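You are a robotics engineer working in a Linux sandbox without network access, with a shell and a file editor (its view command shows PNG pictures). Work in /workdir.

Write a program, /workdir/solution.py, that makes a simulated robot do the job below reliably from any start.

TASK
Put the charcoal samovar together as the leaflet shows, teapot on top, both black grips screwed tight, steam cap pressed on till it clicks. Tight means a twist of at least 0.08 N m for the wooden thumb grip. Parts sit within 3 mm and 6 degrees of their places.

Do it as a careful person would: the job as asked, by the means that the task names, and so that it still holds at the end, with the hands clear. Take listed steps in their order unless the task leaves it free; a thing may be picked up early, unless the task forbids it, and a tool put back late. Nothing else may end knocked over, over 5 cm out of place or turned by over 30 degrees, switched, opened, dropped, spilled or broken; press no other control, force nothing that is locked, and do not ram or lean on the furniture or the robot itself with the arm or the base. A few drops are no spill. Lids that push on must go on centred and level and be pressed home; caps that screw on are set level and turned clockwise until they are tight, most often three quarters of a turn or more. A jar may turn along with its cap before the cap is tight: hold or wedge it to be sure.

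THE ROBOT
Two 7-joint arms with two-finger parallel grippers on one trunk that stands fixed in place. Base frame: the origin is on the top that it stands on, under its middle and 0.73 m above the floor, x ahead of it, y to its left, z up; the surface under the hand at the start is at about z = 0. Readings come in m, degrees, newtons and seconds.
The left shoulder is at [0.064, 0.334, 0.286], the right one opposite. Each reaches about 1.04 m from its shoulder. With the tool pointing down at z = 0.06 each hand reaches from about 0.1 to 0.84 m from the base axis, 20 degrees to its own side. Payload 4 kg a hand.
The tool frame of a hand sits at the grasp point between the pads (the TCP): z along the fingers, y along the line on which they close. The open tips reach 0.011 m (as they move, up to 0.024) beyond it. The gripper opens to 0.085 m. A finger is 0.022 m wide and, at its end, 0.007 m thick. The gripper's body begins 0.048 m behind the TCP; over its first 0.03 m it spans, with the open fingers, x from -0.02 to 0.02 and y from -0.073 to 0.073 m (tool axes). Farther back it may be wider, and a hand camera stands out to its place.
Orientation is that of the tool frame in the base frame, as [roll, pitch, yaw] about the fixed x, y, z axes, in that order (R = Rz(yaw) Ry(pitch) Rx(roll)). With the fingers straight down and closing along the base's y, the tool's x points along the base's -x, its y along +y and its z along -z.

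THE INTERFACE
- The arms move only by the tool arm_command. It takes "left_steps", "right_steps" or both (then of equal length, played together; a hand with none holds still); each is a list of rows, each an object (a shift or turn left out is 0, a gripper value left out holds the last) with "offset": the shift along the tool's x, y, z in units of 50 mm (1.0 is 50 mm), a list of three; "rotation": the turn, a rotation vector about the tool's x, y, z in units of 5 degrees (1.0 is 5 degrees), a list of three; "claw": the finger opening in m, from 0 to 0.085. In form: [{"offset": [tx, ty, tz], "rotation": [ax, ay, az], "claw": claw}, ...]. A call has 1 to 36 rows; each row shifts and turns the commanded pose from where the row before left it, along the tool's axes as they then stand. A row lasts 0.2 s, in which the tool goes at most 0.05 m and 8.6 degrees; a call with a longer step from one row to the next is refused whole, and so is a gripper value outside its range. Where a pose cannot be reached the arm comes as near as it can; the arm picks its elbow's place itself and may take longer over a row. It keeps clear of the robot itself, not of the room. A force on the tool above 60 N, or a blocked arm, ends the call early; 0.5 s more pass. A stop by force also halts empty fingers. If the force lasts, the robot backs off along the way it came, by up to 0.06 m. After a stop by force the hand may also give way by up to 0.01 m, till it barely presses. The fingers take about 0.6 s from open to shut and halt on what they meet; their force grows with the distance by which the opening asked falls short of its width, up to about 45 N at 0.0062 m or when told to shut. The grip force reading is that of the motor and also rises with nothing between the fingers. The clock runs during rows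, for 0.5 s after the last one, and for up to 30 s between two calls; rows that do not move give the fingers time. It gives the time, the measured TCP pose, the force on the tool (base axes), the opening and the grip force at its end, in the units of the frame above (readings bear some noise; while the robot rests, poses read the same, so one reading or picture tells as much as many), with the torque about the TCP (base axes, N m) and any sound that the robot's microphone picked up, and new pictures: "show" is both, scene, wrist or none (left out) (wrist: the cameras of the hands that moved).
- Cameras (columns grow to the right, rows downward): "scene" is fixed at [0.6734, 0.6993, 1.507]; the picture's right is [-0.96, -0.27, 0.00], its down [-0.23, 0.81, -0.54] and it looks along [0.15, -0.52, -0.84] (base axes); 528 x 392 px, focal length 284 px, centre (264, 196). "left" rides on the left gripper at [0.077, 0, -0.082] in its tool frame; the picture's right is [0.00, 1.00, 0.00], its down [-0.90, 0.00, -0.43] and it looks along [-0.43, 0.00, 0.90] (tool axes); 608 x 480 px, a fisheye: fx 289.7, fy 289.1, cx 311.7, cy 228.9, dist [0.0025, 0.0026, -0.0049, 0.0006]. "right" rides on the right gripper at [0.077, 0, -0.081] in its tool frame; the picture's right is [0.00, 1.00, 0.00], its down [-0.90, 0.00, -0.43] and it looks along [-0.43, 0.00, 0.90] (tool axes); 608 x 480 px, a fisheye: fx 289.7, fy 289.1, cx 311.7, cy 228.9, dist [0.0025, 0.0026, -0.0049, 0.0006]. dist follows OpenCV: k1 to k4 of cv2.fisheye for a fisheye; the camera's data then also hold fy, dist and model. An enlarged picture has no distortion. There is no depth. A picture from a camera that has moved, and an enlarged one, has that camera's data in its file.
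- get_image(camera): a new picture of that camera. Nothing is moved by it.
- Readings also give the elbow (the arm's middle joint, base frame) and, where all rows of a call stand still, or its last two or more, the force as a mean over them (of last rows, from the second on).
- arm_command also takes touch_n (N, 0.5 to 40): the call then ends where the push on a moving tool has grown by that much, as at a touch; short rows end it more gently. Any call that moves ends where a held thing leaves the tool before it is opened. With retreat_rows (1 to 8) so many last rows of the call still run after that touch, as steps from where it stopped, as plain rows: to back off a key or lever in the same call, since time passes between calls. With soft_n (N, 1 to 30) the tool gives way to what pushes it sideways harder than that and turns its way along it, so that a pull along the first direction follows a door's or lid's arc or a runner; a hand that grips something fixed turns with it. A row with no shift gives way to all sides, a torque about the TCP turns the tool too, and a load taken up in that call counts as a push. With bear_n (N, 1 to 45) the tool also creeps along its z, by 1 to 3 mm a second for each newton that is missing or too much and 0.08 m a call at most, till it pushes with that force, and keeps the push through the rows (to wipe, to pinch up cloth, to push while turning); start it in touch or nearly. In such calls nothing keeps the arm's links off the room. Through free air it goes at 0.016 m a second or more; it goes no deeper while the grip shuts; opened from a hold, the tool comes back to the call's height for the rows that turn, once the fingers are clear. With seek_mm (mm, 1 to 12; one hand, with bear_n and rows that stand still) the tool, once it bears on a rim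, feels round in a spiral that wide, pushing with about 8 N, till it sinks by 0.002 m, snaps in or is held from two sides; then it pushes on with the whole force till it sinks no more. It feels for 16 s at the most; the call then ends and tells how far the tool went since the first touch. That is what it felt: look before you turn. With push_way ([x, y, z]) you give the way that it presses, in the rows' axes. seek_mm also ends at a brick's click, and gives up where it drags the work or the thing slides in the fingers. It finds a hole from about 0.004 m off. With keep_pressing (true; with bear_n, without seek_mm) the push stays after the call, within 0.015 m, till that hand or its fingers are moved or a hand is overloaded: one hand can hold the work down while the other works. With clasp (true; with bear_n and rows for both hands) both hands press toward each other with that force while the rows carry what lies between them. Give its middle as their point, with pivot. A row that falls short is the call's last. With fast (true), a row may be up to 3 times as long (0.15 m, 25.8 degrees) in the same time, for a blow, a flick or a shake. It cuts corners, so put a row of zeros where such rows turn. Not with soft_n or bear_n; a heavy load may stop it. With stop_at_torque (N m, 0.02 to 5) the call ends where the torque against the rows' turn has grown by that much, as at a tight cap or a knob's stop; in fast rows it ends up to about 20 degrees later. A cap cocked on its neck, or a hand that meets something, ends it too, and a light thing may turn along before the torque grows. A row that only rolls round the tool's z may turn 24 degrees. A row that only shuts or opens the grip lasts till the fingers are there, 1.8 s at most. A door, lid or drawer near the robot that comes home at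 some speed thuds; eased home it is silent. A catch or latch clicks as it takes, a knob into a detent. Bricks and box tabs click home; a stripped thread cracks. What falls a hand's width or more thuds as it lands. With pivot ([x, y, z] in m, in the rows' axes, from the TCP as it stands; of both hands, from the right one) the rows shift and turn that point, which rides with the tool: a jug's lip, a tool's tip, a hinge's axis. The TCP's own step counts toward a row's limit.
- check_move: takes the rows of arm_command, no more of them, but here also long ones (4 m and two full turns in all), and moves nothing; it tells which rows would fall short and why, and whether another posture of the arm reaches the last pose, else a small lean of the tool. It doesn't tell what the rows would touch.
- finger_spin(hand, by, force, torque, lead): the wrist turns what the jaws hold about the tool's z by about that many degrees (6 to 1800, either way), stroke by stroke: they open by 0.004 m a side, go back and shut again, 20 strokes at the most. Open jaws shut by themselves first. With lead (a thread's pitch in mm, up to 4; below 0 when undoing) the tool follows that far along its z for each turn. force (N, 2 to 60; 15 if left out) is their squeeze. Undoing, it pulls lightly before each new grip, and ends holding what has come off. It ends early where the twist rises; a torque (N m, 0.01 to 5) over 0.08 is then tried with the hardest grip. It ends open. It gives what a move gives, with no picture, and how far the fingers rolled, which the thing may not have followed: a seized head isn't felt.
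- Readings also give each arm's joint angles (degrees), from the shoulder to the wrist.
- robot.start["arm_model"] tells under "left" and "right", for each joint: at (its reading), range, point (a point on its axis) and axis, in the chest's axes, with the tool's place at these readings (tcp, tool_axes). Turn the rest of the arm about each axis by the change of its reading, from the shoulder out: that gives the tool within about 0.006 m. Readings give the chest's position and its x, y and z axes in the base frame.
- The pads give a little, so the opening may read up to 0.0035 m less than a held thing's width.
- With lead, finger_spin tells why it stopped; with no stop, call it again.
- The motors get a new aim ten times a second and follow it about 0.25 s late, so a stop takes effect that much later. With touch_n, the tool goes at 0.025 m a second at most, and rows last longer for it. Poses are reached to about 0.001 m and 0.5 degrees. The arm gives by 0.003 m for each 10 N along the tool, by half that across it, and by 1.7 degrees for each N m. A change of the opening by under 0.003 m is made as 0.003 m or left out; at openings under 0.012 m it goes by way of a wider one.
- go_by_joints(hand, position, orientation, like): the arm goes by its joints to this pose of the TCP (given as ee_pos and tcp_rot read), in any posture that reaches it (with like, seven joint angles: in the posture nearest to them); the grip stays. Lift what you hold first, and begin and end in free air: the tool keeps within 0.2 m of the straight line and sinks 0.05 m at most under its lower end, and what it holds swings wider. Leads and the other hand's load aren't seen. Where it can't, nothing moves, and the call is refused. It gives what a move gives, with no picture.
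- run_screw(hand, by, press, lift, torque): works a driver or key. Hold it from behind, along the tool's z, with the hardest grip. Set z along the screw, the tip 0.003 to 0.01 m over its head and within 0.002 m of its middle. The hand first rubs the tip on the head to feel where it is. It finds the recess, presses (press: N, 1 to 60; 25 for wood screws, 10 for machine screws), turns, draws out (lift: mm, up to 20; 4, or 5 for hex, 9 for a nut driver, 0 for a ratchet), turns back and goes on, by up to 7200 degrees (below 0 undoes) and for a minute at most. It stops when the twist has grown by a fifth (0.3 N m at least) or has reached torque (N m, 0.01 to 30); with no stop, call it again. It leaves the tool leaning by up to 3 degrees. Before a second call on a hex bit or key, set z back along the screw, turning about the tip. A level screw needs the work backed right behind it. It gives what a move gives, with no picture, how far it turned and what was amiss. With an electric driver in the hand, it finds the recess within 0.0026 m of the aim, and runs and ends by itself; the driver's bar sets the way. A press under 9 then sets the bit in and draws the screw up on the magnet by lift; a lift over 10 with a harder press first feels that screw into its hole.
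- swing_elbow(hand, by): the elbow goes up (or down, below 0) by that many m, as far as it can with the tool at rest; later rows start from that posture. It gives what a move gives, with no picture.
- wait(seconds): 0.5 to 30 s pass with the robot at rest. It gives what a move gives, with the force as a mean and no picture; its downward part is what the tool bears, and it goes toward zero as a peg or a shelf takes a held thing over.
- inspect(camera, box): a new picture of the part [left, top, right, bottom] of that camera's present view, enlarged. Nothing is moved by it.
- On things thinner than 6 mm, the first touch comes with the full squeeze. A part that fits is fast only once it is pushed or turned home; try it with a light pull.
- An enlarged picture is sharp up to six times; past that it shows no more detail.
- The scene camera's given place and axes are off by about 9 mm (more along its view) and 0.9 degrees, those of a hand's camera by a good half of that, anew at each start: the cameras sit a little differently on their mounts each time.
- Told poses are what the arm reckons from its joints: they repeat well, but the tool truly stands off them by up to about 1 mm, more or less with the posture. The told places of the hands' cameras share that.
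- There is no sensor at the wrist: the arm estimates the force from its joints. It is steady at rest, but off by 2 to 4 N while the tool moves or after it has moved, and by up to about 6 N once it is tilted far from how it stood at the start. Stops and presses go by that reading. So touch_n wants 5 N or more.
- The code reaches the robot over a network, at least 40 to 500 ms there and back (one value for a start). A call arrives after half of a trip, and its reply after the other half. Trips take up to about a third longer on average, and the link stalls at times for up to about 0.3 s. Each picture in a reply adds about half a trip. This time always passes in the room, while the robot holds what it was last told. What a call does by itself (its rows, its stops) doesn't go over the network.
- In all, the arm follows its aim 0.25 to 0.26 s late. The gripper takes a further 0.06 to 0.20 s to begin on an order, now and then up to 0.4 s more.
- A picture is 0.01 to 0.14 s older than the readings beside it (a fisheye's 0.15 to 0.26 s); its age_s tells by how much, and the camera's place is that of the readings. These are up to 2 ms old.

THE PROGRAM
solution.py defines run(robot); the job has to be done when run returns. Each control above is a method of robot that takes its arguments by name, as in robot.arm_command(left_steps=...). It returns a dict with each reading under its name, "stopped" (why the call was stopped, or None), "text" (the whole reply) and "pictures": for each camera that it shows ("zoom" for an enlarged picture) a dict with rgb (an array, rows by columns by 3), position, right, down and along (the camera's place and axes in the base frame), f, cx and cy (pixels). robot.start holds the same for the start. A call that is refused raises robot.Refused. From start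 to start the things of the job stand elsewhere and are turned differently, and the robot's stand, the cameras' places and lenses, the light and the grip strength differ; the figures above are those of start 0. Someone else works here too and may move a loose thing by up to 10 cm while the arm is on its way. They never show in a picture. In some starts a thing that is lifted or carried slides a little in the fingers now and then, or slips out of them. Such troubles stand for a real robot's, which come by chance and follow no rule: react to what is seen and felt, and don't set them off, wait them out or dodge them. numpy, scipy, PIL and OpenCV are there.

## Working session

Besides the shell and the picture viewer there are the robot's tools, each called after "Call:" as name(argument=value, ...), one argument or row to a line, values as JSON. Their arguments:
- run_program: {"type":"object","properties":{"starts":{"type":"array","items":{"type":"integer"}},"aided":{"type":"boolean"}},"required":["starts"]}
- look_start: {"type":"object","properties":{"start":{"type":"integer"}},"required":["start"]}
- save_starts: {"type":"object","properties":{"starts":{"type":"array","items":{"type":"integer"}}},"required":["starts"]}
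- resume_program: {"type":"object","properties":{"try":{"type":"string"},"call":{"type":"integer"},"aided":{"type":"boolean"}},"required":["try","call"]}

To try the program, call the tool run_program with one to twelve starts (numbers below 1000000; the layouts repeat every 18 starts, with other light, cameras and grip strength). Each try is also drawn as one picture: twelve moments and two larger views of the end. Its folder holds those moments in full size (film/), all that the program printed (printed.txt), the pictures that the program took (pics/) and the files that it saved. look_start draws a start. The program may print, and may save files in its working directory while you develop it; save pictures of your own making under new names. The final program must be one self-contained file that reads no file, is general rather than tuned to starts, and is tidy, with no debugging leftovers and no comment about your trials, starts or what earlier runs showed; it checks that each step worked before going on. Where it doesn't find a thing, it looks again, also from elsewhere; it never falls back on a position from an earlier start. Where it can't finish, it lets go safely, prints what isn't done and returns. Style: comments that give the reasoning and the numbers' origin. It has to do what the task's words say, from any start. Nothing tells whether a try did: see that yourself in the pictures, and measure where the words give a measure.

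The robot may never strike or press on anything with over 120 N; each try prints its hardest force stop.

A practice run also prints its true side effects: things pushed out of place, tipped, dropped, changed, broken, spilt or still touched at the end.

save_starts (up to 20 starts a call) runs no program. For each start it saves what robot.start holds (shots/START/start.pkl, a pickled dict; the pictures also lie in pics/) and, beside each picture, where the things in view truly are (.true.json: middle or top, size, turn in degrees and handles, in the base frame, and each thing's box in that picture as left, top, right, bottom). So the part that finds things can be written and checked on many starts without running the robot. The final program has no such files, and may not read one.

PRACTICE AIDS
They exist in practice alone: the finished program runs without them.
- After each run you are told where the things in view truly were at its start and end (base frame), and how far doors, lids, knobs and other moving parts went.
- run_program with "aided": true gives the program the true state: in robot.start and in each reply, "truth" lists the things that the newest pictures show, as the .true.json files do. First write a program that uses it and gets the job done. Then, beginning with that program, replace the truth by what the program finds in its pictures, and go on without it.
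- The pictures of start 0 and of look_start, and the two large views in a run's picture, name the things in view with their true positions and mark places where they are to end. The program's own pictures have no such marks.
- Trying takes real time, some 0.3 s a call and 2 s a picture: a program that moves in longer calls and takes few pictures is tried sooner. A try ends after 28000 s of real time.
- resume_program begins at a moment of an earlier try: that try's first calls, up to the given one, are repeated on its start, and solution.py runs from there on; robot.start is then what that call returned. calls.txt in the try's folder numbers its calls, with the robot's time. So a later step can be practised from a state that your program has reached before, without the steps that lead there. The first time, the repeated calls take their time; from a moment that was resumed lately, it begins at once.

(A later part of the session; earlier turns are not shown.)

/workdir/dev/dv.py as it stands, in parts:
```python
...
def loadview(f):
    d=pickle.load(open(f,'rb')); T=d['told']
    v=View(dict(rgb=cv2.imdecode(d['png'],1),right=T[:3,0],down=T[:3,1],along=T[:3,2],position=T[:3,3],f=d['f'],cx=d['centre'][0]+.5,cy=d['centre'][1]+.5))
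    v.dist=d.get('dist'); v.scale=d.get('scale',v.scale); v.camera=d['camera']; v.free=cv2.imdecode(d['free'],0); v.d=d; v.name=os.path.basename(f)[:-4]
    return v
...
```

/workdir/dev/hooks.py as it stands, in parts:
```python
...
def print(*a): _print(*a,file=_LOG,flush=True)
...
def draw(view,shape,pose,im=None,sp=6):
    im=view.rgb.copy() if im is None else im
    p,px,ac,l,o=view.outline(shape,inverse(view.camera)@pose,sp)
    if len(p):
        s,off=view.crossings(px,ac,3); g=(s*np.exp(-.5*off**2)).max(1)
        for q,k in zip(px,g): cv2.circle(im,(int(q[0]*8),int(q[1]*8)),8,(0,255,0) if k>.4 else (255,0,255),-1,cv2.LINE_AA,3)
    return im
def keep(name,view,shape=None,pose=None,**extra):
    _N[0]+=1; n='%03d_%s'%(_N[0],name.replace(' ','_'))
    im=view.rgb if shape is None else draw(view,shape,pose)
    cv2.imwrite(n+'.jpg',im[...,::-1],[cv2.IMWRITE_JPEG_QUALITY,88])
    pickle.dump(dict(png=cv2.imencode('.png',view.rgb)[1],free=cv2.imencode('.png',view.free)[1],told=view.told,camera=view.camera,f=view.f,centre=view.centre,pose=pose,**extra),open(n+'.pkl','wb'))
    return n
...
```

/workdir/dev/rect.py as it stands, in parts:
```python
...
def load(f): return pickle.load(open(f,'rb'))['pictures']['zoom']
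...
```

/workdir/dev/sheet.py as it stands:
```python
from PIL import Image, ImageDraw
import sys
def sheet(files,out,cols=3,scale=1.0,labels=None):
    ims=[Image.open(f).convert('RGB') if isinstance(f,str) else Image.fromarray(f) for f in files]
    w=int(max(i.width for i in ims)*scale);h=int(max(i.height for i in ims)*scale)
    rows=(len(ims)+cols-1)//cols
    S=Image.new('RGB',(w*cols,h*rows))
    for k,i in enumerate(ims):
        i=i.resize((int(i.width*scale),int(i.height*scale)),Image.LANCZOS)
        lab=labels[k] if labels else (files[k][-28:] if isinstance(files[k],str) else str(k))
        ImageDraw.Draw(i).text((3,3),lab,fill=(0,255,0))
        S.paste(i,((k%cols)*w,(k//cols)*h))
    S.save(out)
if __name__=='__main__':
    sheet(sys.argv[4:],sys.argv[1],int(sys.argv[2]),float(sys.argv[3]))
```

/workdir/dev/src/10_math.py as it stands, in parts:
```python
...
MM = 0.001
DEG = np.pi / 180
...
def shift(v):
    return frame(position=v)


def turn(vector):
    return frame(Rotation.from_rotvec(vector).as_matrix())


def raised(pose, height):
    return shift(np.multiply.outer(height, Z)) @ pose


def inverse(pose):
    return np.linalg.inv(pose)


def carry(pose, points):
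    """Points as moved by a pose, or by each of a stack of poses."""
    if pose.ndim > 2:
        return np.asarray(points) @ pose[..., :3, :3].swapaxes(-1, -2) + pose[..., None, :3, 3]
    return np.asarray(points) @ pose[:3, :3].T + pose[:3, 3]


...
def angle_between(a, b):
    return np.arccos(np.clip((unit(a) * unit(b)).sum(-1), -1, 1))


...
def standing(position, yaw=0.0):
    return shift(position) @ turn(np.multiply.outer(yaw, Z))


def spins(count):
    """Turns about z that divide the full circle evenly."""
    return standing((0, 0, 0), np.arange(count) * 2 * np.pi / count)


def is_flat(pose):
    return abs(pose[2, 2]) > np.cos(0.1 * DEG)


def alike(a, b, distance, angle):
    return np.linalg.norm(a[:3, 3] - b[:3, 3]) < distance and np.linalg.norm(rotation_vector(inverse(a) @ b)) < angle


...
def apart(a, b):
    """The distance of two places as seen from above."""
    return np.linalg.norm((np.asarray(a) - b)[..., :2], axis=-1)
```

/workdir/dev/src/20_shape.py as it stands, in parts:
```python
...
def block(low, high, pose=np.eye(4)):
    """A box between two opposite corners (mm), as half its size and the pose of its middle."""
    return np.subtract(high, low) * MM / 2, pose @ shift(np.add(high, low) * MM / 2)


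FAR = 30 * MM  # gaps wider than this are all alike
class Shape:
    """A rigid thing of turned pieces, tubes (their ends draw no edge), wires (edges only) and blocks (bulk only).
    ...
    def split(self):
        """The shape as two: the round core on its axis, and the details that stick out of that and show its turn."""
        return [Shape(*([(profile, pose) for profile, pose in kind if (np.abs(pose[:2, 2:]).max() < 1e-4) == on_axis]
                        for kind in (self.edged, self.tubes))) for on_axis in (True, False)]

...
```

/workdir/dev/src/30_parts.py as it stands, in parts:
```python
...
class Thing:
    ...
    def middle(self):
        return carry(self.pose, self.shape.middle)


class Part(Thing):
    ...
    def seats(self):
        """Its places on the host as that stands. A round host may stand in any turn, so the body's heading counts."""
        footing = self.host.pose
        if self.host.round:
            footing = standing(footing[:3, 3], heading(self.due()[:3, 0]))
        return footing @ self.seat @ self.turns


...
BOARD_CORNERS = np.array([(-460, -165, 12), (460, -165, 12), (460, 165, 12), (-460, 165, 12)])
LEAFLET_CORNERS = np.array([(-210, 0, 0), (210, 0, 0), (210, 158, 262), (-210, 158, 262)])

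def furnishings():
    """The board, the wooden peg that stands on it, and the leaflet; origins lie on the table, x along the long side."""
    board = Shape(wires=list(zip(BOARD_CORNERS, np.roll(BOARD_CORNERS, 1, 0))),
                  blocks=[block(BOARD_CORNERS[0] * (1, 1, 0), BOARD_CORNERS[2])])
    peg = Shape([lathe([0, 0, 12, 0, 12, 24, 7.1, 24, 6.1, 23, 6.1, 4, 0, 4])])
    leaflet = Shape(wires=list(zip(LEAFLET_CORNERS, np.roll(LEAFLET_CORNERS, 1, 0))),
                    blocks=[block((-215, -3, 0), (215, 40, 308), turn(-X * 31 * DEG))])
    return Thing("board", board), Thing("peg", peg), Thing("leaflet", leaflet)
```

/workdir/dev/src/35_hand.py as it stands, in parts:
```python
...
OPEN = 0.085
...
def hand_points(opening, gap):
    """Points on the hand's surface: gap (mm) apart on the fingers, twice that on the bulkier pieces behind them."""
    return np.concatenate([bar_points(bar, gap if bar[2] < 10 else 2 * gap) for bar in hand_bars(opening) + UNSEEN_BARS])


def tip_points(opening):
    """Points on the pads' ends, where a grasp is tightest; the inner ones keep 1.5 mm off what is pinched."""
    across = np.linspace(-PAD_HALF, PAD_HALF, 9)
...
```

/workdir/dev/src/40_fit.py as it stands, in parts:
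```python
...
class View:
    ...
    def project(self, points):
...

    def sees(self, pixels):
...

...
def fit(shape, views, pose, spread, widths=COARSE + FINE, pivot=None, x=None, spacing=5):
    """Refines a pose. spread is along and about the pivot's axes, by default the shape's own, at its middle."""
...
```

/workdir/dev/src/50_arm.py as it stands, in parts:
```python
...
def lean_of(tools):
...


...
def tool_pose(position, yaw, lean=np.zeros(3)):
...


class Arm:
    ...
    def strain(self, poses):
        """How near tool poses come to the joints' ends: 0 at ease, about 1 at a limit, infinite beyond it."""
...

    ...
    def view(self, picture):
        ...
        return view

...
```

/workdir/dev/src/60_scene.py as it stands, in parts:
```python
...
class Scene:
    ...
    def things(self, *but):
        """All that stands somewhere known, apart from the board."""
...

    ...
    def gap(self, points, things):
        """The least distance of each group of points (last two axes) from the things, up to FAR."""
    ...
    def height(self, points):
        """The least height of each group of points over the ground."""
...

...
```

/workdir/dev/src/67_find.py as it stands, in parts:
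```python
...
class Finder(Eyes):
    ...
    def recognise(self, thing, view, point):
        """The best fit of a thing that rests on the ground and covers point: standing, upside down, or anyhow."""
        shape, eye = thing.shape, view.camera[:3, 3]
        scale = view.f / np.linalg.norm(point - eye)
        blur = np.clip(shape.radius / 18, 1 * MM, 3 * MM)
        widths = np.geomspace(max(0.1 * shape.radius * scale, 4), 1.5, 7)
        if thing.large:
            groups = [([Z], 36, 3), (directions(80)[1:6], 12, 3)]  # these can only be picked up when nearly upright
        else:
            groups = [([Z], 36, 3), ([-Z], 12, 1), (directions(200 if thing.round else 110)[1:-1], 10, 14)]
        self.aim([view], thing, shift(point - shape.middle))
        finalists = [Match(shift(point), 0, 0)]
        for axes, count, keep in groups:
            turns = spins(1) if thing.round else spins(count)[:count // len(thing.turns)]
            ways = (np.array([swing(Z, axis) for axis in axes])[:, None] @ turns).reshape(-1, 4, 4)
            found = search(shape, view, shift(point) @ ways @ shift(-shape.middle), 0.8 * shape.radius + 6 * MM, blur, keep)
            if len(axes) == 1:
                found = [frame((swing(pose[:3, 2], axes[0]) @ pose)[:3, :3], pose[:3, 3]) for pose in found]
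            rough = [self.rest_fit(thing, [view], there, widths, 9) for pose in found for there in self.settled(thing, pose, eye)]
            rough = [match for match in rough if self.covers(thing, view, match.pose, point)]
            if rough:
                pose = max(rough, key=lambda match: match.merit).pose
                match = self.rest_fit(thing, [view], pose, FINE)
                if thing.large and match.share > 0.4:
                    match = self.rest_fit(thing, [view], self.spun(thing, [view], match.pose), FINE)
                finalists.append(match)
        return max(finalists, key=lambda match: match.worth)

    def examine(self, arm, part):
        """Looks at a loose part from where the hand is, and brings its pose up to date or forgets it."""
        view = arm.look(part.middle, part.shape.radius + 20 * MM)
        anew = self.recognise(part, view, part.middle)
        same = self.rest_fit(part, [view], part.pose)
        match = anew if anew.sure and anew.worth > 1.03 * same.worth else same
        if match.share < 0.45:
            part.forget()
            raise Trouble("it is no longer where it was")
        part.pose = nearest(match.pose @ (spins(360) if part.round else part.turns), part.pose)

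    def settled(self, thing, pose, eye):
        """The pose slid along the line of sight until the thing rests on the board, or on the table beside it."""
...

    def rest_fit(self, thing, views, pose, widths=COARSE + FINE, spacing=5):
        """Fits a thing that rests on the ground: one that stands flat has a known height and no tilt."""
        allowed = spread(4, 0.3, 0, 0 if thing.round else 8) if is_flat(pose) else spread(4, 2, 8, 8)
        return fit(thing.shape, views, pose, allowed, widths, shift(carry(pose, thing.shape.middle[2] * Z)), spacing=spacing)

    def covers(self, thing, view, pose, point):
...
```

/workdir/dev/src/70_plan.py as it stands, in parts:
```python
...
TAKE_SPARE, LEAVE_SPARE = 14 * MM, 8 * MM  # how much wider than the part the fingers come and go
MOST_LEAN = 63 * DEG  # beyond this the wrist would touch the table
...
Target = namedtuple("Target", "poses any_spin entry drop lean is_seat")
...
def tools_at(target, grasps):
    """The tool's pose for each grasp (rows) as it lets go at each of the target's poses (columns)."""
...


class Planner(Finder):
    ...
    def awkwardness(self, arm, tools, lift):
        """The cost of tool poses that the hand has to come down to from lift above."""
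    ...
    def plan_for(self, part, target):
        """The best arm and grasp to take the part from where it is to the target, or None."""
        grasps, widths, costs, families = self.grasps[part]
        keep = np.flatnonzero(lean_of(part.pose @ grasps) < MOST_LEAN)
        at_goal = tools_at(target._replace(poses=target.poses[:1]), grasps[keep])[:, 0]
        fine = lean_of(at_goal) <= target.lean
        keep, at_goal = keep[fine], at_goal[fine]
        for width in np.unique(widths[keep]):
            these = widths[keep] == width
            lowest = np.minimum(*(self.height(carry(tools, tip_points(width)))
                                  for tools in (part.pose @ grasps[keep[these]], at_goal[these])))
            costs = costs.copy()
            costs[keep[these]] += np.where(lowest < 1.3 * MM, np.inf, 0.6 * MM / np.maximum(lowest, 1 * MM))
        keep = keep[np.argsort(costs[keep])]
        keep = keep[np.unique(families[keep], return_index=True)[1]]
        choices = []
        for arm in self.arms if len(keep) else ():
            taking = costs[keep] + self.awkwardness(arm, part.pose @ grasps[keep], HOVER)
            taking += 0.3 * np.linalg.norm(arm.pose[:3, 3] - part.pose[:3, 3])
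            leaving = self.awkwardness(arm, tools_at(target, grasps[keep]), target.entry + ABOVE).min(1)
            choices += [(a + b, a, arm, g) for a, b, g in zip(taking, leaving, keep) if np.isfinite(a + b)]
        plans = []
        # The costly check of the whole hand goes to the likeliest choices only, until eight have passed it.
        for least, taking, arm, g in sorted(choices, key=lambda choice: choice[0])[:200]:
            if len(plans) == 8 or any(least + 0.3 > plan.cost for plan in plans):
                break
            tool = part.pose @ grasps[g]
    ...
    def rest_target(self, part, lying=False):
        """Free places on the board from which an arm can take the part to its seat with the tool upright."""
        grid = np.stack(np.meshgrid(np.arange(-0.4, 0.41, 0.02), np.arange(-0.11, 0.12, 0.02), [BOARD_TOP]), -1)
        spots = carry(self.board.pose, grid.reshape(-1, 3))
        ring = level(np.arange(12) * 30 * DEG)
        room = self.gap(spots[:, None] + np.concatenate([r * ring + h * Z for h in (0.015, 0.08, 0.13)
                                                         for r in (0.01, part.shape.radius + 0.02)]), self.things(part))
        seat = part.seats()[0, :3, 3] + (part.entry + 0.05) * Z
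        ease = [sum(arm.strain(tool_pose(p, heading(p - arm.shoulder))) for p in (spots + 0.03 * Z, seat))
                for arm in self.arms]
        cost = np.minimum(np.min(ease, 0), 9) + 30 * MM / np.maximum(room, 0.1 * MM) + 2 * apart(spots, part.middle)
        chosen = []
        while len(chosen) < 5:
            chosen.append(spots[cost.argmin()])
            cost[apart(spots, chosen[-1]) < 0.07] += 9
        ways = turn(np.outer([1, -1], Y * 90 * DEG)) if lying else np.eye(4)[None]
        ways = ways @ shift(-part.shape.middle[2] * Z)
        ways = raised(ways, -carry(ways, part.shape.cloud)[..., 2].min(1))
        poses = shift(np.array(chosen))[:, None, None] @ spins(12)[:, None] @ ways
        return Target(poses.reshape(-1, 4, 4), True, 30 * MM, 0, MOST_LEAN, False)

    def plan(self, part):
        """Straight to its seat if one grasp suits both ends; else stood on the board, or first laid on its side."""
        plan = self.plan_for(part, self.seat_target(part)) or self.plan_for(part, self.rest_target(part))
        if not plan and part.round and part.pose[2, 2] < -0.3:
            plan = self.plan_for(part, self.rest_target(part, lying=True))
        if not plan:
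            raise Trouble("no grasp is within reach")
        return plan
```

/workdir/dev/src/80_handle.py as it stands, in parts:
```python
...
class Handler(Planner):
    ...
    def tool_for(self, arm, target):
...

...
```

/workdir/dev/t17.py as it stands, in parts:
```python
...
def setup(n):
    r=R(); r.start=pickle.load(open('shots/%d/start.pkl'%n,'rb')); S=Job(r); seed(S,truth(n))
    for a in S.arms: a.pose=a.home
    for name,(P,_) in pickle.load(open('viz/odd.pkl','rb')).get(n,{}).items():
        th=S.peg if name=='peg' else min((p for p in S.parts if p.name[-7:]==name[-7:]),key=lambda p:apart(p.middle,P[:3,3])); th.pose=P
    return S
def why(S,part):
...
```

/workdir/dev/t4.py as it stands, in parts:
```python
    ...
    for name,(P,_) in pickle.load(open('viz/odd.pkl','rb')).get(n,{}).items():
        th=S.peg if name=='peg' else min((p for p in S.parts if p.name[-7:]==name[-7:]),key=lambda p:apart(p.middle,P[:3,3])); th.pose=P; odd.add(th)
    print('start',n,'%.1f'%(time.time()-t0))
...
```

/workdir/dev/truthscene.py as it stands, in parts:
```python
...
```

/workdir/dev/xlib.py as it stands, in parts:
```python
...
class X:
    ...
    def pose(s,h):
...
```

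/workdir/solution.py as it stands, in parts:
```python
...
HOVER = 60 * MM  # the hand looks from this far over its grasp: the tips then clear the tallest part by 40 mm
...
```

View /workdir/viz/s.png

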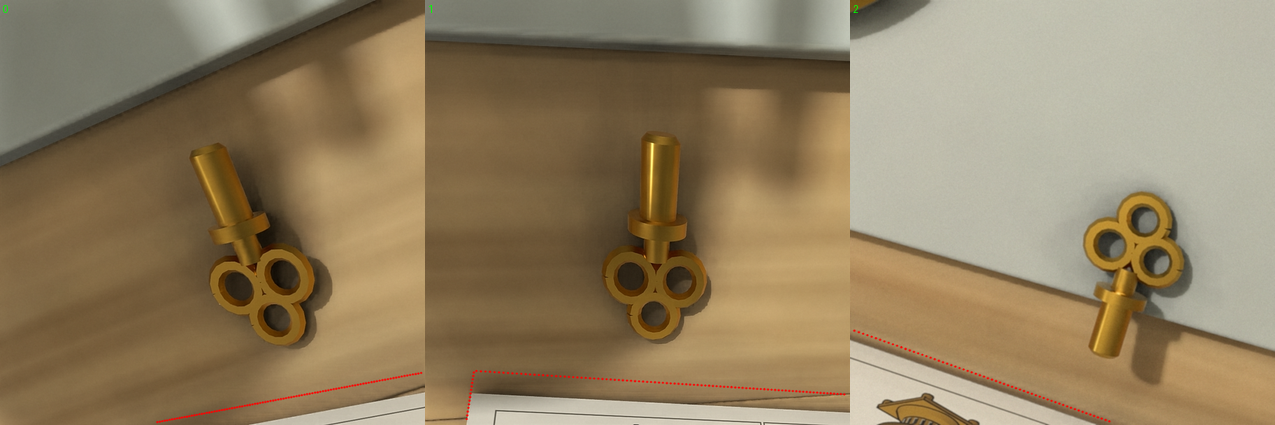

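```bash
cd /workdir && export OMP_NUM_THREADS=1 && python - <<'E'
def sub(p,a,b,cnt=1):
    s=open(p).read(); assert a in s,(p,a); open(p,'w').write(s.replace(a,b) if cnt==0 else s.replace(a,b,cnt))
p='dev/src/70_plan.py'
s=open(p).read(); i=s.index('        for width in np.unique(widths[keep]):'); j=s.index('        keep = keep[np.argsort(costs[keep])]')
s=s[:i]+'''        costs = costs.copy()
        for width in np.unique(widths[keep]):
            these = widths[keep] == width
            corners = np.concatenate([tip_points(w)[[0, 8, 9, 10, 11, 19, 20, 21]] for w in (width, width + TAKE_SPARE)])
            here, there = carry(part.pose @ grasps[keep[these]], corners), carry(at_goal[these], corners)
            room = np.min([self.height(here), self.height(there), self.gap(here, self.things(part))], 0)
            costs[keep[these]] += np.where(room < 1.3 * MM, np.inf, 0.6 * MM / np.maximum(room, 1 * MM))
'''+s[j:]
s=s.replace("ways = turn(np.outer([1, -1], Y * 90 * DEG)) if lying","ways = turn(np.outer([1, -1], X * 90 * DEG)) if lying")
s=s.replace("if not plan and part.round and part.pose[2, 2] < -0.3:","if not plan and part.pose[2, 2] < 0.5:")
open(p,'w').write(s)
for f in ('dev/t4.py','dev/t17.py'):
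    sub(f,"    for a in S.arms: a.pose=a.home\n","    for a in S.arms: a.pose=a.home\n    if S.leaflet.pose is None: S.leaflet.pose=dict(pickle.load(open(sorted(glob.glob('runs/01[67]_start%d/*spot.pkl'%n))[0],'rb'))['things'])['leaflet']\n")
E
python dev/t4.py 1 2 3 4 5 8 9 10 12 13 17
```

```text
start 1 2.8
   leaf infuser   left  c 4.16 w 51 lean  23-> 30 tip [-2.  0. 33.] REST [0.33 0.3 ]  routes 11 3.9s
   leaf infuser   left  c 4.87 w 51 lean  10-> 10 tip [-0.  0. 32.] seat side [-8.  1.  1.] sl 6 routes 11 0.7s
start 2 2.9
   steam cap no grasp is within reach
   teapot cover   left  c 2.04 w 14 lean  23-> 10 tip [ 0.  0. 19.] seat side [-5.  1. -1.] sl 6 routes 11 2.9s
start 3 2.7
   tap key        right c 8.52 w 18 lean  40-> 60 tip [ 0.  0. 15.] REST [ 0.7  -0.31]  routes 11 0.6s
   tap key        right c 2.73 w 4 lean   0->  0 tip [-0.  0. 47.] seat side [-6. -0.  0.] sl 7 routes 11 2.0s
   eft thumb grip right c 1.65 w 23 lean  10-> 10 tip [ 1. -0. 13.] seat side [-3.  1. -4.] sl 7 routes 11 0.9s
   steam cap no grasp is within reach
start 4 2.6
   chimney damper right c 2.28 w 14 lean  18-> 20 tip [-7. -7. 17.] seat side [-8. -1. -0.] sl 12 routes 11 0.9s
   leaf infuser   left  c 4.98 w 51 lean  15-> 10 tip [ 0.  0. 32.] seat side [-6. -1. -1.] sl 4 routes 11 1.5s
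start 5 2.6
   ght thumb grip right c 4.15 w 23 lean  43-> 30 tip [-2. -3. 11.] seat side [-3. -2. -2.] sl 11 routes 11 1.6s
start 8 2.6
   tap key no grasp is within reach
start 9 2.6
   teapot crown   left  c 1.23 w 58 lean  12-> 10 tip [ 0.  0. 34.] seat side [-5.  1. -4.] sl 2 routes 11 2.0s
start 10 2.5
   steam cap no grasp is within reach
start 12 2.8
   chimney damper right c 2.57 w 14 lean  24-> 20 tip [-7. -7. 17.] seat side [-8. -1. -0.] sl 13 routes 11 0.8s
   leaf infuser   right c 4.90 w 51 lean  15-> 40 tip [-2.  1. 33.] REST [0.3  0.27]  routes 11 1.8s
   leaf infuser   right c 4.28 w 51 lean   0->  0 tip [-0. -0. 32.] seat side [-6.  0.  0.] sl 5 routes 11 1.6s
start 13 2.5
   steam cap no grasp is within reach
   teapot cover   left  c 1.91 w 14 lean  19-> 10 tip [ 0.  0. 19.] seat side [-5.  1. -1.] sl 6 routes 11 3.1s
start 17 2.5
   right thumb grip no grasp is within reach
```

```bash
cd /workdir && export OMP_NUM_THREADS=1 && python - <<'E'
def sub(p,a,b,cnt=1):
    s=open(p).read(); assert a in s,(p,a); open(p,'w').write(s.replace(a,b) if cnt==0 else s.replace(a,b,cnt))
p='dev/src/70_plan.py'
sub(p,'''        ways = turn(np.outer([1, -1], X * 90 * DEG)) if lying else np.eye(4)[None]
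        ways = ways @ shift(-part.shape.middle[2] * Z)
        ways = raised(ways, -carry(ways, part.shape.cloud)[..., 2].min(1))
''','''        ways = np.eye(4)[None]
        if lying:
            ways = raised(turn(np.outer([1, -1], Y * 90 * DEG)) @ shift(-part.shape.middle[2] * Z), part.shape.high[1])
''')
sub(p,'''        at_goal = tools_at(target._replace(poses=target.poses[:1]), grasps[keep])[:, 0]
''','''        # All the target's poses are as high as its first two, and tilted like one of these.
        at_goal = tools_at(target._replace(poses=target.poses[:2]), grasps[keep])
        at_goal = at_goal[np.arange(len(keep)), lean_of(at_goal).argmin(1)]
''')
E
python dev/t4.py 2 3 8 10 13 17
```

```text
start 2 2.7
   steam cap      right c 5.43 w 16 lean  30-> 60 tip [-4.  4. 10.] REST [ 0.66 -0.33]  routes 11 0.8s
   steam cap      right c 1.01 w 16 lean   0->  0 tip [ 1. -1.  7.] REST [ 0.67 -0.33]  routes 11 0.5s
   steam cap      right c 1.01 w 16 lean   0->  0 tip [ 1. -1.  7.] REST [ 0.67 -0.33]  routes 11 0.6s
   steam cap      right c 1.01 w 16 lean   0->  0 tip [ 1. -1.  7.] REST [ 0.67 -0.33]  routes 11 0.5s
   teapot cover   left  c 2.04 w 14 lean  23-> 10 tip [ 0.  0. 19.] seat side [-5.  1. -1.] sl 6 routes 11 2.8s
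start 3 2.6
   tap key        right c 8.52 w 18 lean  40-> 60 tip [ 0.  0. 15.] REST [ 0.7  -0.31]  routes 11 0.6s
   tap key        right c 2.73 w 4 lean   0->  0 tip [-0.  0. 47.] seat side [-6. -0.  0.] sl 7 routes 11 2.5s
   eft thumb grip right c 1.65 w 23 lean  10-> 10 tip [ 1. -0. 13.] seat side [-3.  1. -4.] sl 7 routes 11 0.9s
   steam cap no grasp is within reach
start 8 2.6
   tap key        right c 3.47 w 18 lean  10->  0 tip [ 0.  3. 22.] REST [ 0.63 -0.38]  routes 11 0.5s
   tap key        right c 7.48 w 18 lean  30-> 60 tip [-0. -0. 15.] REST [ 0.74 -0.21]  routes 11 0.8s
   tap key        right c 5.24 w 35 lean  10-> 10 tip [ 0.  1. 33.] seat side [-7.  0. -6.] sl 10 routes 11 8.1s
start 10 2.8
   steam cap      right c 5.29 w 16 lean  40-> 50 tip [2. 2. 8.] REST [ 0.72 -0.21]  routes 11 0.5s
   steam cap      left  c 6.31 w 16 lean  60-> 30 tip [3. 3. 7.] REST [ 0.62 -0.14]  routes 11 0.6s
   steam cap      right c 1.95 w 16 lean   0->  0 tip [0. 0. 3.] seat side [-6. -0. -3.] sl 8 routes 11 1.3s
start 13 2.7
   steam cap      right c 5.26 w 16 lean  40-> 50 tip [-1. -3.  8.] REST [ 0.6  -0.24]  routes 11 1.0s
   steam cap      right c 1.02 w 16 lean   0->  0 tip [1. 2. 7.] REST [ 0.62 -0.24]  routes 11 0.5s
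   steam cap      right c 1.02 w 16 lean   0->  0 tip [1. 2. 7.] REST [ 0.62 -0.24]  routes 11 0.4s
   steam cap      right c 1.02 w 16 lean   0->  0 tip [1. 2. 7.] REST [ 0.62 -0.24]  routes 11 0.4s
   teapot cover   left  c 1.91 w 14 lean  19-> 10 tip [ 0.  0. 19.] seat side [-5.  1. -1.] sl 6 routes 11 3.1s
start 17 2.5
   ght thumb grip right c 6.13 w 23 lean  60-> 30 tip [-3. -3. 13.] REST [ 0.62 -0.37]  routes 11 0.6s
   ght thumb grip right c 4.71 w 23 lean  40-> 50 tip [-1. -1. 13.] REST [ 0.58 -0.25]  routes 11 0.4s
   ght thumb grip right c 1.44 w 23 lean   0->  0 tip [-0. -0. 11.] seat side [-6.  0.  0.] sl 9 routes 11 2.8s
```

```bash
cd /workdir && export OMP_NUM_THREADS=1 && cat > /tmp/q.py <<'E'
exec(open('dev/t17.py').read().split("if __name__")[0])
for n in (2,13):
    S=setup(n); p=S.cap
    for q in S.parts[:4]: q.pose=q.seats()[0]
    pl=S.plan(p); a=pl.arm; a.pose=raised(p.pose@pl.grasp,HOVER); a.load=p; a.held=inverse(pl.grasp); a.opening=pl.width
    G=S.tool_for(a,pl.target); p.pose=G@a.held; a.load=None; a.pose=a.home
    why(S,p)
S=setup(3); why(S,S.cap)
E
python /tmp/q.py
```

```text
steam cap [ 666.45 -328.91   19.98] ax [ 1. -0.  0.] yaw 90.0 on board [-0.3599  0.0499  0.02  ] lowest -2.004088525225413e-05 d shoulders [0.9, 0.61]
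 lean ok 18162
 tips ok 716
 families 62
  left {'strain': 60, 'ground': 2} []
  right {'strain': 42, 'ground': 10, 'ok': 10} [(16, 10, 80), (16, 15, 90), (16, 0, 90), (16, 15, 90), (16, 10, 100), (16, 20, 110), (16, 30, 120), (16, 40, 130)]
steam cap [ 609.88 -244.06   19.98] ax [ 1. -0.  0.] yaw -90.0 on board [-0.26    0.03    0.0199] lowest -1.1145726005384882e-05 d shoulders [0.8, 0.57]
 lean ok 18162
 tips ok 716
 families 62
  left {'ground': 11, 'strain': 44, 'ok': 7} [(16, 30, 120), (16, 30, 120), (16, 40, 130), (16, 40, 130), (16, 50, 140), (16, 50, 140), (16, 60, 150)]
  right {'ground': 21, 'ok': 13, 'strain': 28} [(16, 20, 70), (16, 10, 80), (16, 15, 90), (16, 15, 90), (16, 0, 90), (16, 15, 90), (16, 10, 100), (16, 20, 110)]
steam cap [ 458.41 -289.38   15.9 ] ax [-0.304 -0.347 -0.887] yaw -26.2 on board [-0.1851  0.1945  0.0082] lowest -0.001933995675580974 d shoulders [0.74, 0.4]
 lean ok 31708
 tips ok 5816
 families 294
  left {'ground': 109, 'strain': 159, 'samovar body': 1, 'leaflet': 24, 'ok': 1} [(16, 57, 150)]
  right {'ground': 174, 'strain': 50, 'samovar body': 1, 'leaflet': 68, 'ok': 1} [(16, 57, 150)]
```

```bash
cd /workdir && export OMP_NUM_THREADS=1 && grep -h "TRUTH samovar" runs/017*/log.txt runs/016*/printed.txt | sort | cut -c1-90; python - <<'E'
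import json
for n in (3,8):
    print([t for t in json.load(open('shots/%d/pics/000_scene.true.json'%n))['things'] if 'leaflet' in t['name'] or 'cap' in t['name']])
E
cat > /tmp/q.py <<'E'
exec(open('dev/t17.py').read().split("if __name__")[0])
ims=[]
S=setup(3)
for f in sorted(glob.glob('runs/016_start3/*.pkl')):
    if 'spot' in f or 'second' in f:
        v=loadview(f); px=v.project(S.cap.middle)
        if v.sees(px[None])[0]: ims.append(draw(v,S.cap.shape,S.cap.pose,draw(v,S.leaflet.shape,S.leaflet.pose,col=(255,0,0)))); print(f)
v=loadview(sorted(glob.glob('runs/017_start8/*glance*.pkl'))[7]); ims.append(draw(v,S.leaflet.shape,dict(loadview('runs/017_start8/031_second_tap_key.pkl').d['things'])['leaflet'],col=(255,0,0)))
sheet(ims[:4],'viz/s.png',2,1)
E
python /tmp/q.py
```

```text
TRUTH samovar board [ 0.2 -1.2  0. ] [0.  0.  0.5]
TRUTH samovar board [ 0.7 -0.1  0. ] [0.  0.  0.1]
TRUTH samovar board [ 2.  -0.7  0. ] [0.  0.  0.4]
TRUTH samovar board [-0.1  0.5  0. ] [0.  0.  0.4]
TRUTH samovar board [-0.3 -0.5  0. ] [0.  0.  0.4]
TRUTH samovar board [-1.5  0.7  0. ] [ 0.  0. -0.]
TRUTH samovar board [0.4 1.3 0. ] [0. 0. 0.]
TRUTH samovar board [0.9 1.3 0. ] [0. 0. 0.]
TRUTH samovar board [1.1 0.5 0. ] [0.  0.  0.4]
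TRUTH samovar board [1.3 0.1 0. ] [0.  0.  0.3]
TRUTH samovar board [1.6 0.2 0. ] [ 0.   0.  -0.4]
TRUTH samovar leaflet [ 0.5 -4.9  0. ] [ 0.   0.  -0.3]
TRUTH samovar leaflet [ 1.3 -5.8  0. ] [ 0.   0.  -0.3]
TRUTH samovar leaflet [-0.1 -2.2  0. ] [0.  0.  0.7]
TRUTH samovar leaflet [-0.1 -4.6  0. ] [ 0.  0. -0.]
TRUTH samovar leaflet [-0.3 -3.4  0. ] [ 0.   0.  -0.6]
TRUTH samovar leaflet [-0.7 -5.4  0. ] [ 0.  0. -0.]
TRUTH samovar leaflet [-1.5 -4.7  0. ] [ 0.   0.  -0.1]
TRUTH samovar leaflet [-2.3 -3.2  0. ] [0.  0.  0.3]
TRUTH samovar leaflet [-5.4 -2.4  0. ] [0.  0.  0.6]
TRUTH samovar leaflet [210.2 -69.8   0. ] [  0.    0.  -47.4]
[{'name': 'steam cap', 'centre': [0.455, -0.292, 0.01], 'size': [0.016, 0.016, 0.017], 'yaw': 59.0, 'tilt': 151, 'foot_top_z': [-0.002, 0.022]}, {'name': 'samovar leaflet', 'centre': [0.485, -0.484, 0.133], 'size': [0.42, 0.193, 0.265], 'yaw': 131.0, 'tilt': 0, 'foot_top_z': [0.0, 0.265], 'box': [334, 115, 424, 201]}]
[{'name': 'steam cap', 'centre': [0.63, -0.056, 0.021], 'size': [0.016, 0.016, 0.017], 'yaw': -123.0, 'tilt': 0, 'foot_top_z': [0.012, 0.029]}, {'name': 'samovar leaflet', 'centre': [0.365, -0.49, 0.133], 'size': [0.42, 0.193, 0.265], 'yaw': 128.0, 'tilt': 0, 'foot_top_z': [0.0, 0.265], 'box': [335, 143, 418, 212]}]
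runs/016_start3/039_spot.pkl
```

View /workdir/viz/s.png

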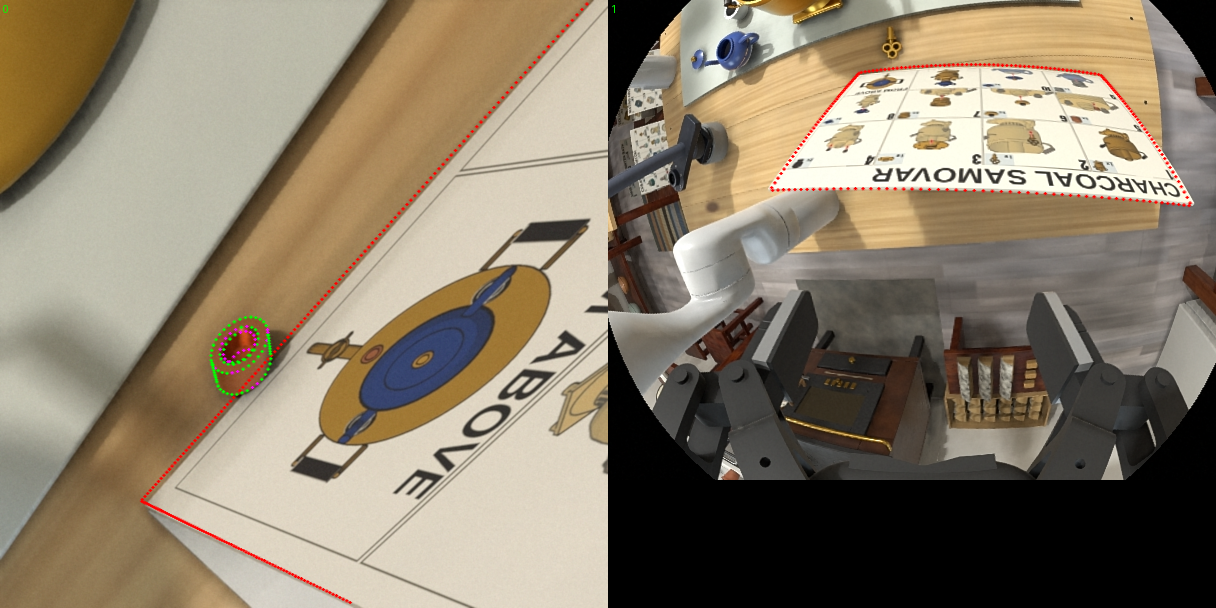

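```bash
cd /workdir && export OMP_NUM_THREADS=1 && cat > /tmp/q.py <<'E'
exec(open('dev/dv.py').read())
for n in (8,5,9,10,13,4,1):
    sp=loadview(sorted(glob.glob('runs/017_start%d/*spot.pkl'%n))[0]); L=dict(sp.d['things'])['leaflet']
    st=pickle.load(open(glob.glob('runs/017_start%d/state*.pkl'%n)[0],'rb'))
    vs=[]
    for f in sorted(glob.glob('runs/017_start%d/*glance*.pkl'%n)):
        v=loadview(f); v.camera=v.told@st['fix']['right' in f]; vs.append(v)
    out=[]
    for a,b in ((0,1),(2,3)):
        sh=Shape(wires=[(LEAFLET_CORNERS[a],LEAFLET_CORNERS[b])],blocks=[block((-1,-1,0),(1,1,1))])
        m=fit(sh,vs,L,np.r_[0,8*MM,8*MM,0,0,1*DEG],(6,4,3,2,2,1.5,1,1),L@shift(LEAFLET_CORNERS[a]*MM*(0,1,1)))
        d=carry(inverse(L)@m.pose,LEAFLET_CORNERS[a]*MM*(0,1,1))*1e3; out.append('%s sh %.2f'%(np.round(d[1:],1),m.share))
    print(n,out)
E
python /tmp/q.py
```

```text
8 ['[5.1 4.7] sh 0.72', '[157.9 263.1] sh 0.89']
5 ['[3.3 5.3] sh 0.89', '[156.6 264.7] sh 0.97']
9 ['[3.8 5.3] sh 0.87', '[156.7 265.2] sh 0.95']
10 ['[4.8 3.6] sh 0.87', '[156.6 264.8] sh 0.92']
13 ['[3.2 4.8] sh 0.86', '[156.1 264.8] sh 0.98']
4 ['[4.2 4.9] sh 0.85', '[157.1 264.4] sh 0.88']
1 ['[3.2 4.6] sh 0.91', '[157.  264.1] sh 0.97']
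```

```bash
cd /workdir && export OMP_NUM_THREADS=1 && python - <<'E'
def sub(p,a,b,cnt=1):
    s=open(p).read(); assert a in s,(p,a); open(p,'w').write(s.replace(a,b) if cnt==0 else s.replace(a,b,cnt))
p='dev/src/30_parts.py'
sub(p,'[(-210, 0, 0), (210, 0, 0), (210, 158, 262), (-210, 158, 262)]','[(-210, 0, 5), (210, 0, 5), (210, 153, 264.5), (-210, 153, 264.5)]')
sub(p,'block((-215, -3, 0), (215, 40, 308), turn(-X * 31 * DEG))','block((-214, -0.5, 0), (214, 40, 305), shift(5 * MM * Z) @ turn(-X * 30.5 * DEG))')
p='dev/src/67_find.py'
sub(p,'''        return fit(thing.shape, views, pose, allowed, widths, shift(carry(pose, thing.shape.middle[2] * Z)), spacing=spacing)
''','''        match = fit(thing.shape, [view], pose, allowed, widths, shift(carry(pose, thing.shape.middle[2] * Z)), spacing=spacing)
        # Resting on the ground tells its distance better than its size in the picture does.
        for there in self.settled(thing, match.pose, view.camera[:3, 3]):
            if alike(there, match.pose, 5 * MM, 1 * DEG):
                return match._replace(pose=there)
        return match
''')
sub(p,'def rest_fit(self, thing, views, pose','def rest_fit(self, thing, view, pose')
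sub(p,'self.rest_fit(thing, [view],','self.rest_fit(thing, view,',0)
sub(p,'self.rest_fit(part, [view],','self.rest_fit(part, view,',0)
p='dev/src/70_plan.py'
s=open(p).read(); i=s.index('        chosen = []\n'); j=s.index('    def plan(self')
s=s[:i]+'''        chosen = []
        while len(chosen) < 8:
            chosen.append(spots[cost.argmin()])
            cost[apart(spots, chosen[-1]) < 0.06] += 9
        poses = (shift(np.array(chosen))[:, None] @ spins(12)).reshape(-1, 4, 4)
        if lying:
            # It will be stood up by a hand that leans over from its top end, so it has to point a way that allows that.
            tools = poses @ tool_pose(0.03 * Z, np.pi, 55 * DEG * Y)
            ease = np.min([arm.strain(tools) + arm.strain(raised(tools, HOVER)) for arm in self.arms], 0)
            ease += 30 * (FAR - self.gap(carry(tools, hand_points(OPEN, 14)), self.things(part)))
            ways = standing((0, 0, part.shape.high[1]), np.array([0, np.pi])) @ turn(np.outer([1, -1], 90 * DEG * Y))
            poses = poses[np.argsort(ease)[:40], None] @ ways @ shift(-part.shape.middle[2] * Z)
        return Target(poses.reshape(-1, 4, 4), True, 30 * MM, 0, MOST_LEAN, False)

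'''+s[j:]
open(p,'w').write(s)
sub('dev/t4.py',"th.pose=P; odd","th.pose=P if is_flat(P) else raised(P,-min(0,carry(P,th.shape.cloud)[:,2].min())); odd")
sub('dev/t17.py',"th.pose=P\n","th.pose=P if is_flat(P) else raised(P,-min(0,carry(P,th.shape.cloud)[:,2].min()))\n")
E
python dev/t4.py 2 3 8 10 13 17; python dev/t17.py 3:4
```

```text
start 2 2.9
   steam cap      right c 5.53 w 16 lean  30-> 60 tip [-4.  4. 10.] REST [ 0.66 -0.31]  routes 11 1.0s
   steam cap      left  c 6.58 w 16 lean  60-> 30 tip [-3.  3.  7.] REST [ 0.55 -0.27]  routes 11 1.5s
   steam cap      right c 1.92 w 16 lean   0->  0 tip [-0. -0.  3.] seat side [-7. -0.  0.] sl 3 routes 11 2.3s
   teapot cover   left  c 2.04 w 14 lean  23-> 10 tip [ 0.  0. 19.] seat side [-5.  1. -1.] sl 6 routes 11 2.9s
start 3 3.0
   tap key        right c 8.52 w 18 lean  40-> 60 tip [ 0.  0. 15.] REST [ 0.57 -0.03]  routes 11 2.1s
   tap key        right c 2.77 w 4 lean   0->  0 tip [ 0.  0. 47.] seat side [-6. -0.  0.] sl 7 routes 11 2.2s
   eft thumb grip right c 1.65 w 23 lean  10-> 10 tip [ 1. -0. 13.] seat side [-3.  1. -4.] sl 7 routes 11 0.8s
   steam cap no grasp is within reach
start 8 2.7
   tap key        right c 3.43 w 18 lean  10->  0 tip [ 0.  3. 22.] REST [0.3  0.25]  routes 11 4.0s
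   tap key        right c 7.87 w 18 lean  30-> 60 tip [-0. -0. 15.] REST [0.22 0.25]  routes 11 1.1s
   tap key        right c 2.85 w 4 lean   0->  0 tip [-0.  0. 47.] seat side [-6.  0.  0.] sl 7 routes 11 2.1s
start 10 2.7
   steam cap      right c 5.29 w 16 lean  40-> 50 tip [2. 2. 8.] REST [ 0.61 -0.32]  routes 11 0.5s
   steam cap      left  c 6.03 w 16 lean  60-> 30 tip [3. 3. 7.] REST [ 0.53 -0.21]  routes 11 1.1s
   steam cap      right c 1.93 w 16 lean   0->  0 tip [-0.  0.  3.] seat side [-6. -0. -3.] sl 8 routes 11 2.6s
start 13 2.6
   steam cap      left  c 5.48 w 16 lean  40-> 50 tip [3. 0. 8.] REST [ 0.6  -0.24]  routes 11 4.8s
   steam cap      right c 5.96 w 16 lean  60-> 30 tip [ 4. -0.  7.] REST [ 0.6  -0.24]  routes 11 0.6s
   steam cap      right c 1.93 w 16 lean   0->  0 tip [-0.  0.  3.] seat side [-4. -0. -3.] sl 12 routes 11 2.1s
   teapot cover   left  c 1.91 w 14 lean  19-> 10 tip [ 0.  0. 19.] seat side [-5.  1. -1.] sl 6 routes 11 3.1s
start 17 2.5
   ght thumb grip right c 6.13 w 23 lean  60-> 30 tip [-3. -3. 13.] REST [ 0.58 -0.32]  routes 11 0.6s
   ght thumb grip right c 5.94 w 23 lean  60-> 30 tip [ 2.  2. 10.] seat side [-9.  0.  2.] sl 19 routes 11 2.4s
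steam cap [ 458.41 -289.38   17.83] ax [-0.304 -0.347 -0.887] yaw -26.2 on board [-0.1851  0.1945  0.0101] lowest 0.0 d shoulders [0.74, 0.4]
 lean ok 31708
 tips ok 9050
 families 294
  left {'ground': 96, 'strain': 159, 'leaflet': 38, 'ok': 1} [(16, 57, 150)]
  right {'ground': 161, 'strain': 50, 'leaflet': 82, 'ok': 1} [(16, 57, 150)]
```

```bash
cd /workdir && export OMP_NUM_THREADS=1 && cat > /tmp/q.py <<'E'
exec(open('dev/t17.py').read().split("if __name__")[0])
S=setup(3); part=S.cap
for q in S.parts[:4]: q.pose=q.seats()[0]
print('cap-leaflet gap',S.gap(carry(part.pose,part.shape.cloud),[S.leaflet]), carry(inverse(S.leaflet.pose),part.middle),part.pose[:3,2]@S.leaflet.pose[:3,:3], 'body dist',apart(part.middle,S.body.pose[:3,3]))
G,W,C,F=S.grasps[part]; T=part.pose@G
corners = np.concatenate([tip_points(w)[[0, 8, 9, 10, 11, 19, 20, 21]] for w in (.016, .016 + TAKE_SPARE)])
here=carry(T,corners); h=S.height(here); g=S.gap(here,S.things(part)); ok=(lean_of(T)<MOST_LEAN)&(h>1.3*MM)&(g>1.3*MM)
print(ok.sum()); k=np.flatnonzero(ok); k=k[np.argsort(C[k])]; k=k[np.unique(F[k],return_index=True)[1]]
for i in k:
    w=.030; pts=np.concatenate([carry(T[i],hand_points(W[i],6)),*carry(raised(T[i],np.linspace(0,HOVER,4)),hand_points(w,6))])
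    print(round(lean_of(T[i])/DEG),'rel',round(angle_between(G[i][:3,2],-Z)/DEG),'z',T[i][:3,2]@S.leaflet.pose[:3,:3],'h %.1f'%(S.height(pts)*1e3),[(t.name[:7],round(float(S.gap(pts,[t]))*1e3,1)) for t in S.things(part) if S.gap(pts,[t])<.003],np.round([S.awkwardness(a,T[i],HOVER) for a in S.arms],1))
E
python /tmp/q.py | head -40
```

```text
cap-leaflet gap -0.0008380623831562573 [ 0.1637 -0.0071  0.0101] [-0.0624  0.4576 -0.8869] body dist 0.2275158902366998
1968
45 rel 150 z [ 0.4028  0.5883 -0.7012] h -6.2 [('leaflet', 1.4)] [inf 1.7]
38 rel 160 z [ 0.2538  0.5614 -0.7877] h -6.9 [('leaflet', 1.7)] [inf 1.2]
32 rel 170 z [ 0.0972  0.5174 -0.8502] h -7.0 [('leaflet', 1.5)] [inf 0.8]
28 rel 180 z [-0.0624  0.4576 -0.8869] h -6.7 [('leaflet', 2.1)] [inf 0.6]
29 rel 170 z [ 0.1098  0.479  -0.8709] h -6.5 [('leaflet', 1.4)] [inf 0.7]
33 rel 170 z [-0.223   0.502  -0.8356] h -6.8 [('leaflet', 1.5)] [0.9 0.9]
35 rel 170 z [-0.2012  0.538  -0.8186] h -5.7 [('samovar', 1.0), ('leaflet', 1.5)] [1.  1.1]
43 rel 160 z [-0.3339  0.6019 -0.7254] h -2.8 [('samovar', -11.9), ('ring co', -1.3), ('left th', 2.9), ('leaflet', 1.7)] [1.5 1.6]
52 rel 150 z [-0.4564  0.6476 -0.6102] h -0.6 [('samovar', -11.8), ('ring co', -2.8), ('left th', -3.3), ('leaflet', 1.6)] [2.2 2.3]
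28 rel 180 z [-0.0624  0.4576 -0.8869] h -5.8 [('leaflet', 1.4)] [1.1 0.7]
36 rel 170 z [-0.1699  0.5679 -0.8053] h -0.4 [('samovar', 0.8), ('leaflet', 1.4)] [1.1 1.3]
46 rel 160 z [-0.2722  0.661  -0.6993] h 1.3 [('samovar', -10.7), ('leaflet', 2.1)] [1.7 1.9]
55 rel 150 z [-0.3663  0.734  -0.5719] h 1.1 [('samovar', -11.4), ('leaflet', 1.7)] [2.5 2.7]
20 rel 170 z [ 0.047   0.3334 -0.9416] h -1.4 [('leaflet', 1.7)] [inf 0.4]
28 rel 180 z [-0.0624  0.4576 -0.8869] h -5.3 [('leaflet', 1.8)] [1.1 0.8]
37 rel 170 z [-0.1312  0.5899 -0.7967] h 3.5 [('leaflet', 2.0)] [1.2 1.5]
47 rel 160 z [-0.1961  0.7043 -0.6823] h 2.6 [('leaflet', 1.5)] [1.8 2.2]
57 rel 150 z [-0.2549  0.7973 -0.5471] h 3.2 [('samovar', 2.0), ('leaflet', 1.6)] [2.6 3.1]
54 rel 100 z [ 0.3848 -0.7103 -0.5894] h -0.7 [('leaflet', -20.2)] [inf 2.4]
44 rel 110 z [ 0.3562 -0.5971 -0.7188] h 6.3 [('leaflet', -20.2)] [inf 1.6]
34 rel 120 z [ 0.3168 -0.4657 -0.8263] h 6.4 [('leaflet', -20.2)] [inf  1.]
25 rel 130 z [ 0.2677 -0.3202 -0.9088] h 6.6 [('leaflet', -20.2)] [inf 0.6]
16 rel 140 z [ 0.2105 -0.1649 -0.9636] h 6.9 [('leaflet', -20.0)] [inf 0.3]
8 rel 150 z [ 0.1468 -0.0047 -0.9891] h 7.2 [('leaflet', -15.7)] [inf 0.2]
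10 rel 160 z [ 0.0788  0.1557 -0.9847] h 5.1 [('leaflet', 1.6)] [inf 0.3]
18 rel 170 z [ 0.0083  0.3114 -0.9502] h -0.1 [('leaflet', 1.7)] [inf 0.6]
28 rel 180 z [-0.0624  0.4576 -0.8869] h 1.7 [('leaflet', 2.1)] [1.2 1. ]
38 rel 170 z [-0.0878  0.6025 -0.7933] h 2.9 [('leaflet', 1.5)] [1.6 1.8]
48 rel 160 z [-0.1105  0.729  -0.6756] h 3.3 [('leaflet', 1.7)] [2.2 2.5]
57 rel 150 z [-0.1299  0.8333 -0.5373] h 2.3 [] [3.2 3.4]
63 rel 90 z [ 0.1516 -0.874  -0.4616] h -22.5 [('leaflet', -20.2)] [inf 3.3]
53 rel 100 z [ 0.1385 -0.7813 -0.6086] h -1.0 [('leaflet', -20.2)] [inf 2.4]
43 rel 110 z [ 0.1211 -0.6648 -0.7371] h 2.1 [('leaflet', -20.2)] [inf 1.6]
33 rel 120 z [ 0.1001 -0.5281 -0.8433] h 1.8 [('leaflet', -20.2)] [inf  1.]
23 rel 130 z [ 0.076  -0.3754 -0.9238] h 1.7 [('leaflet', -20.1)] [inf 0.6]
13 rel 140 z [ 0.0497 -0.2112 -0.9762] h 2.3 [('leaflet', -20.1)] [inf 0.4]
3 rel 150 z [ 0.0218 -0.0407 -0.9989] h 9.0 [('leaflet', -20.0)] [inf 0.4]
8 rel 160 z [-0.0068  0.1311 -0.9913] h 6.0 [('leaflet', -0.8)] [inf 0.5]
```

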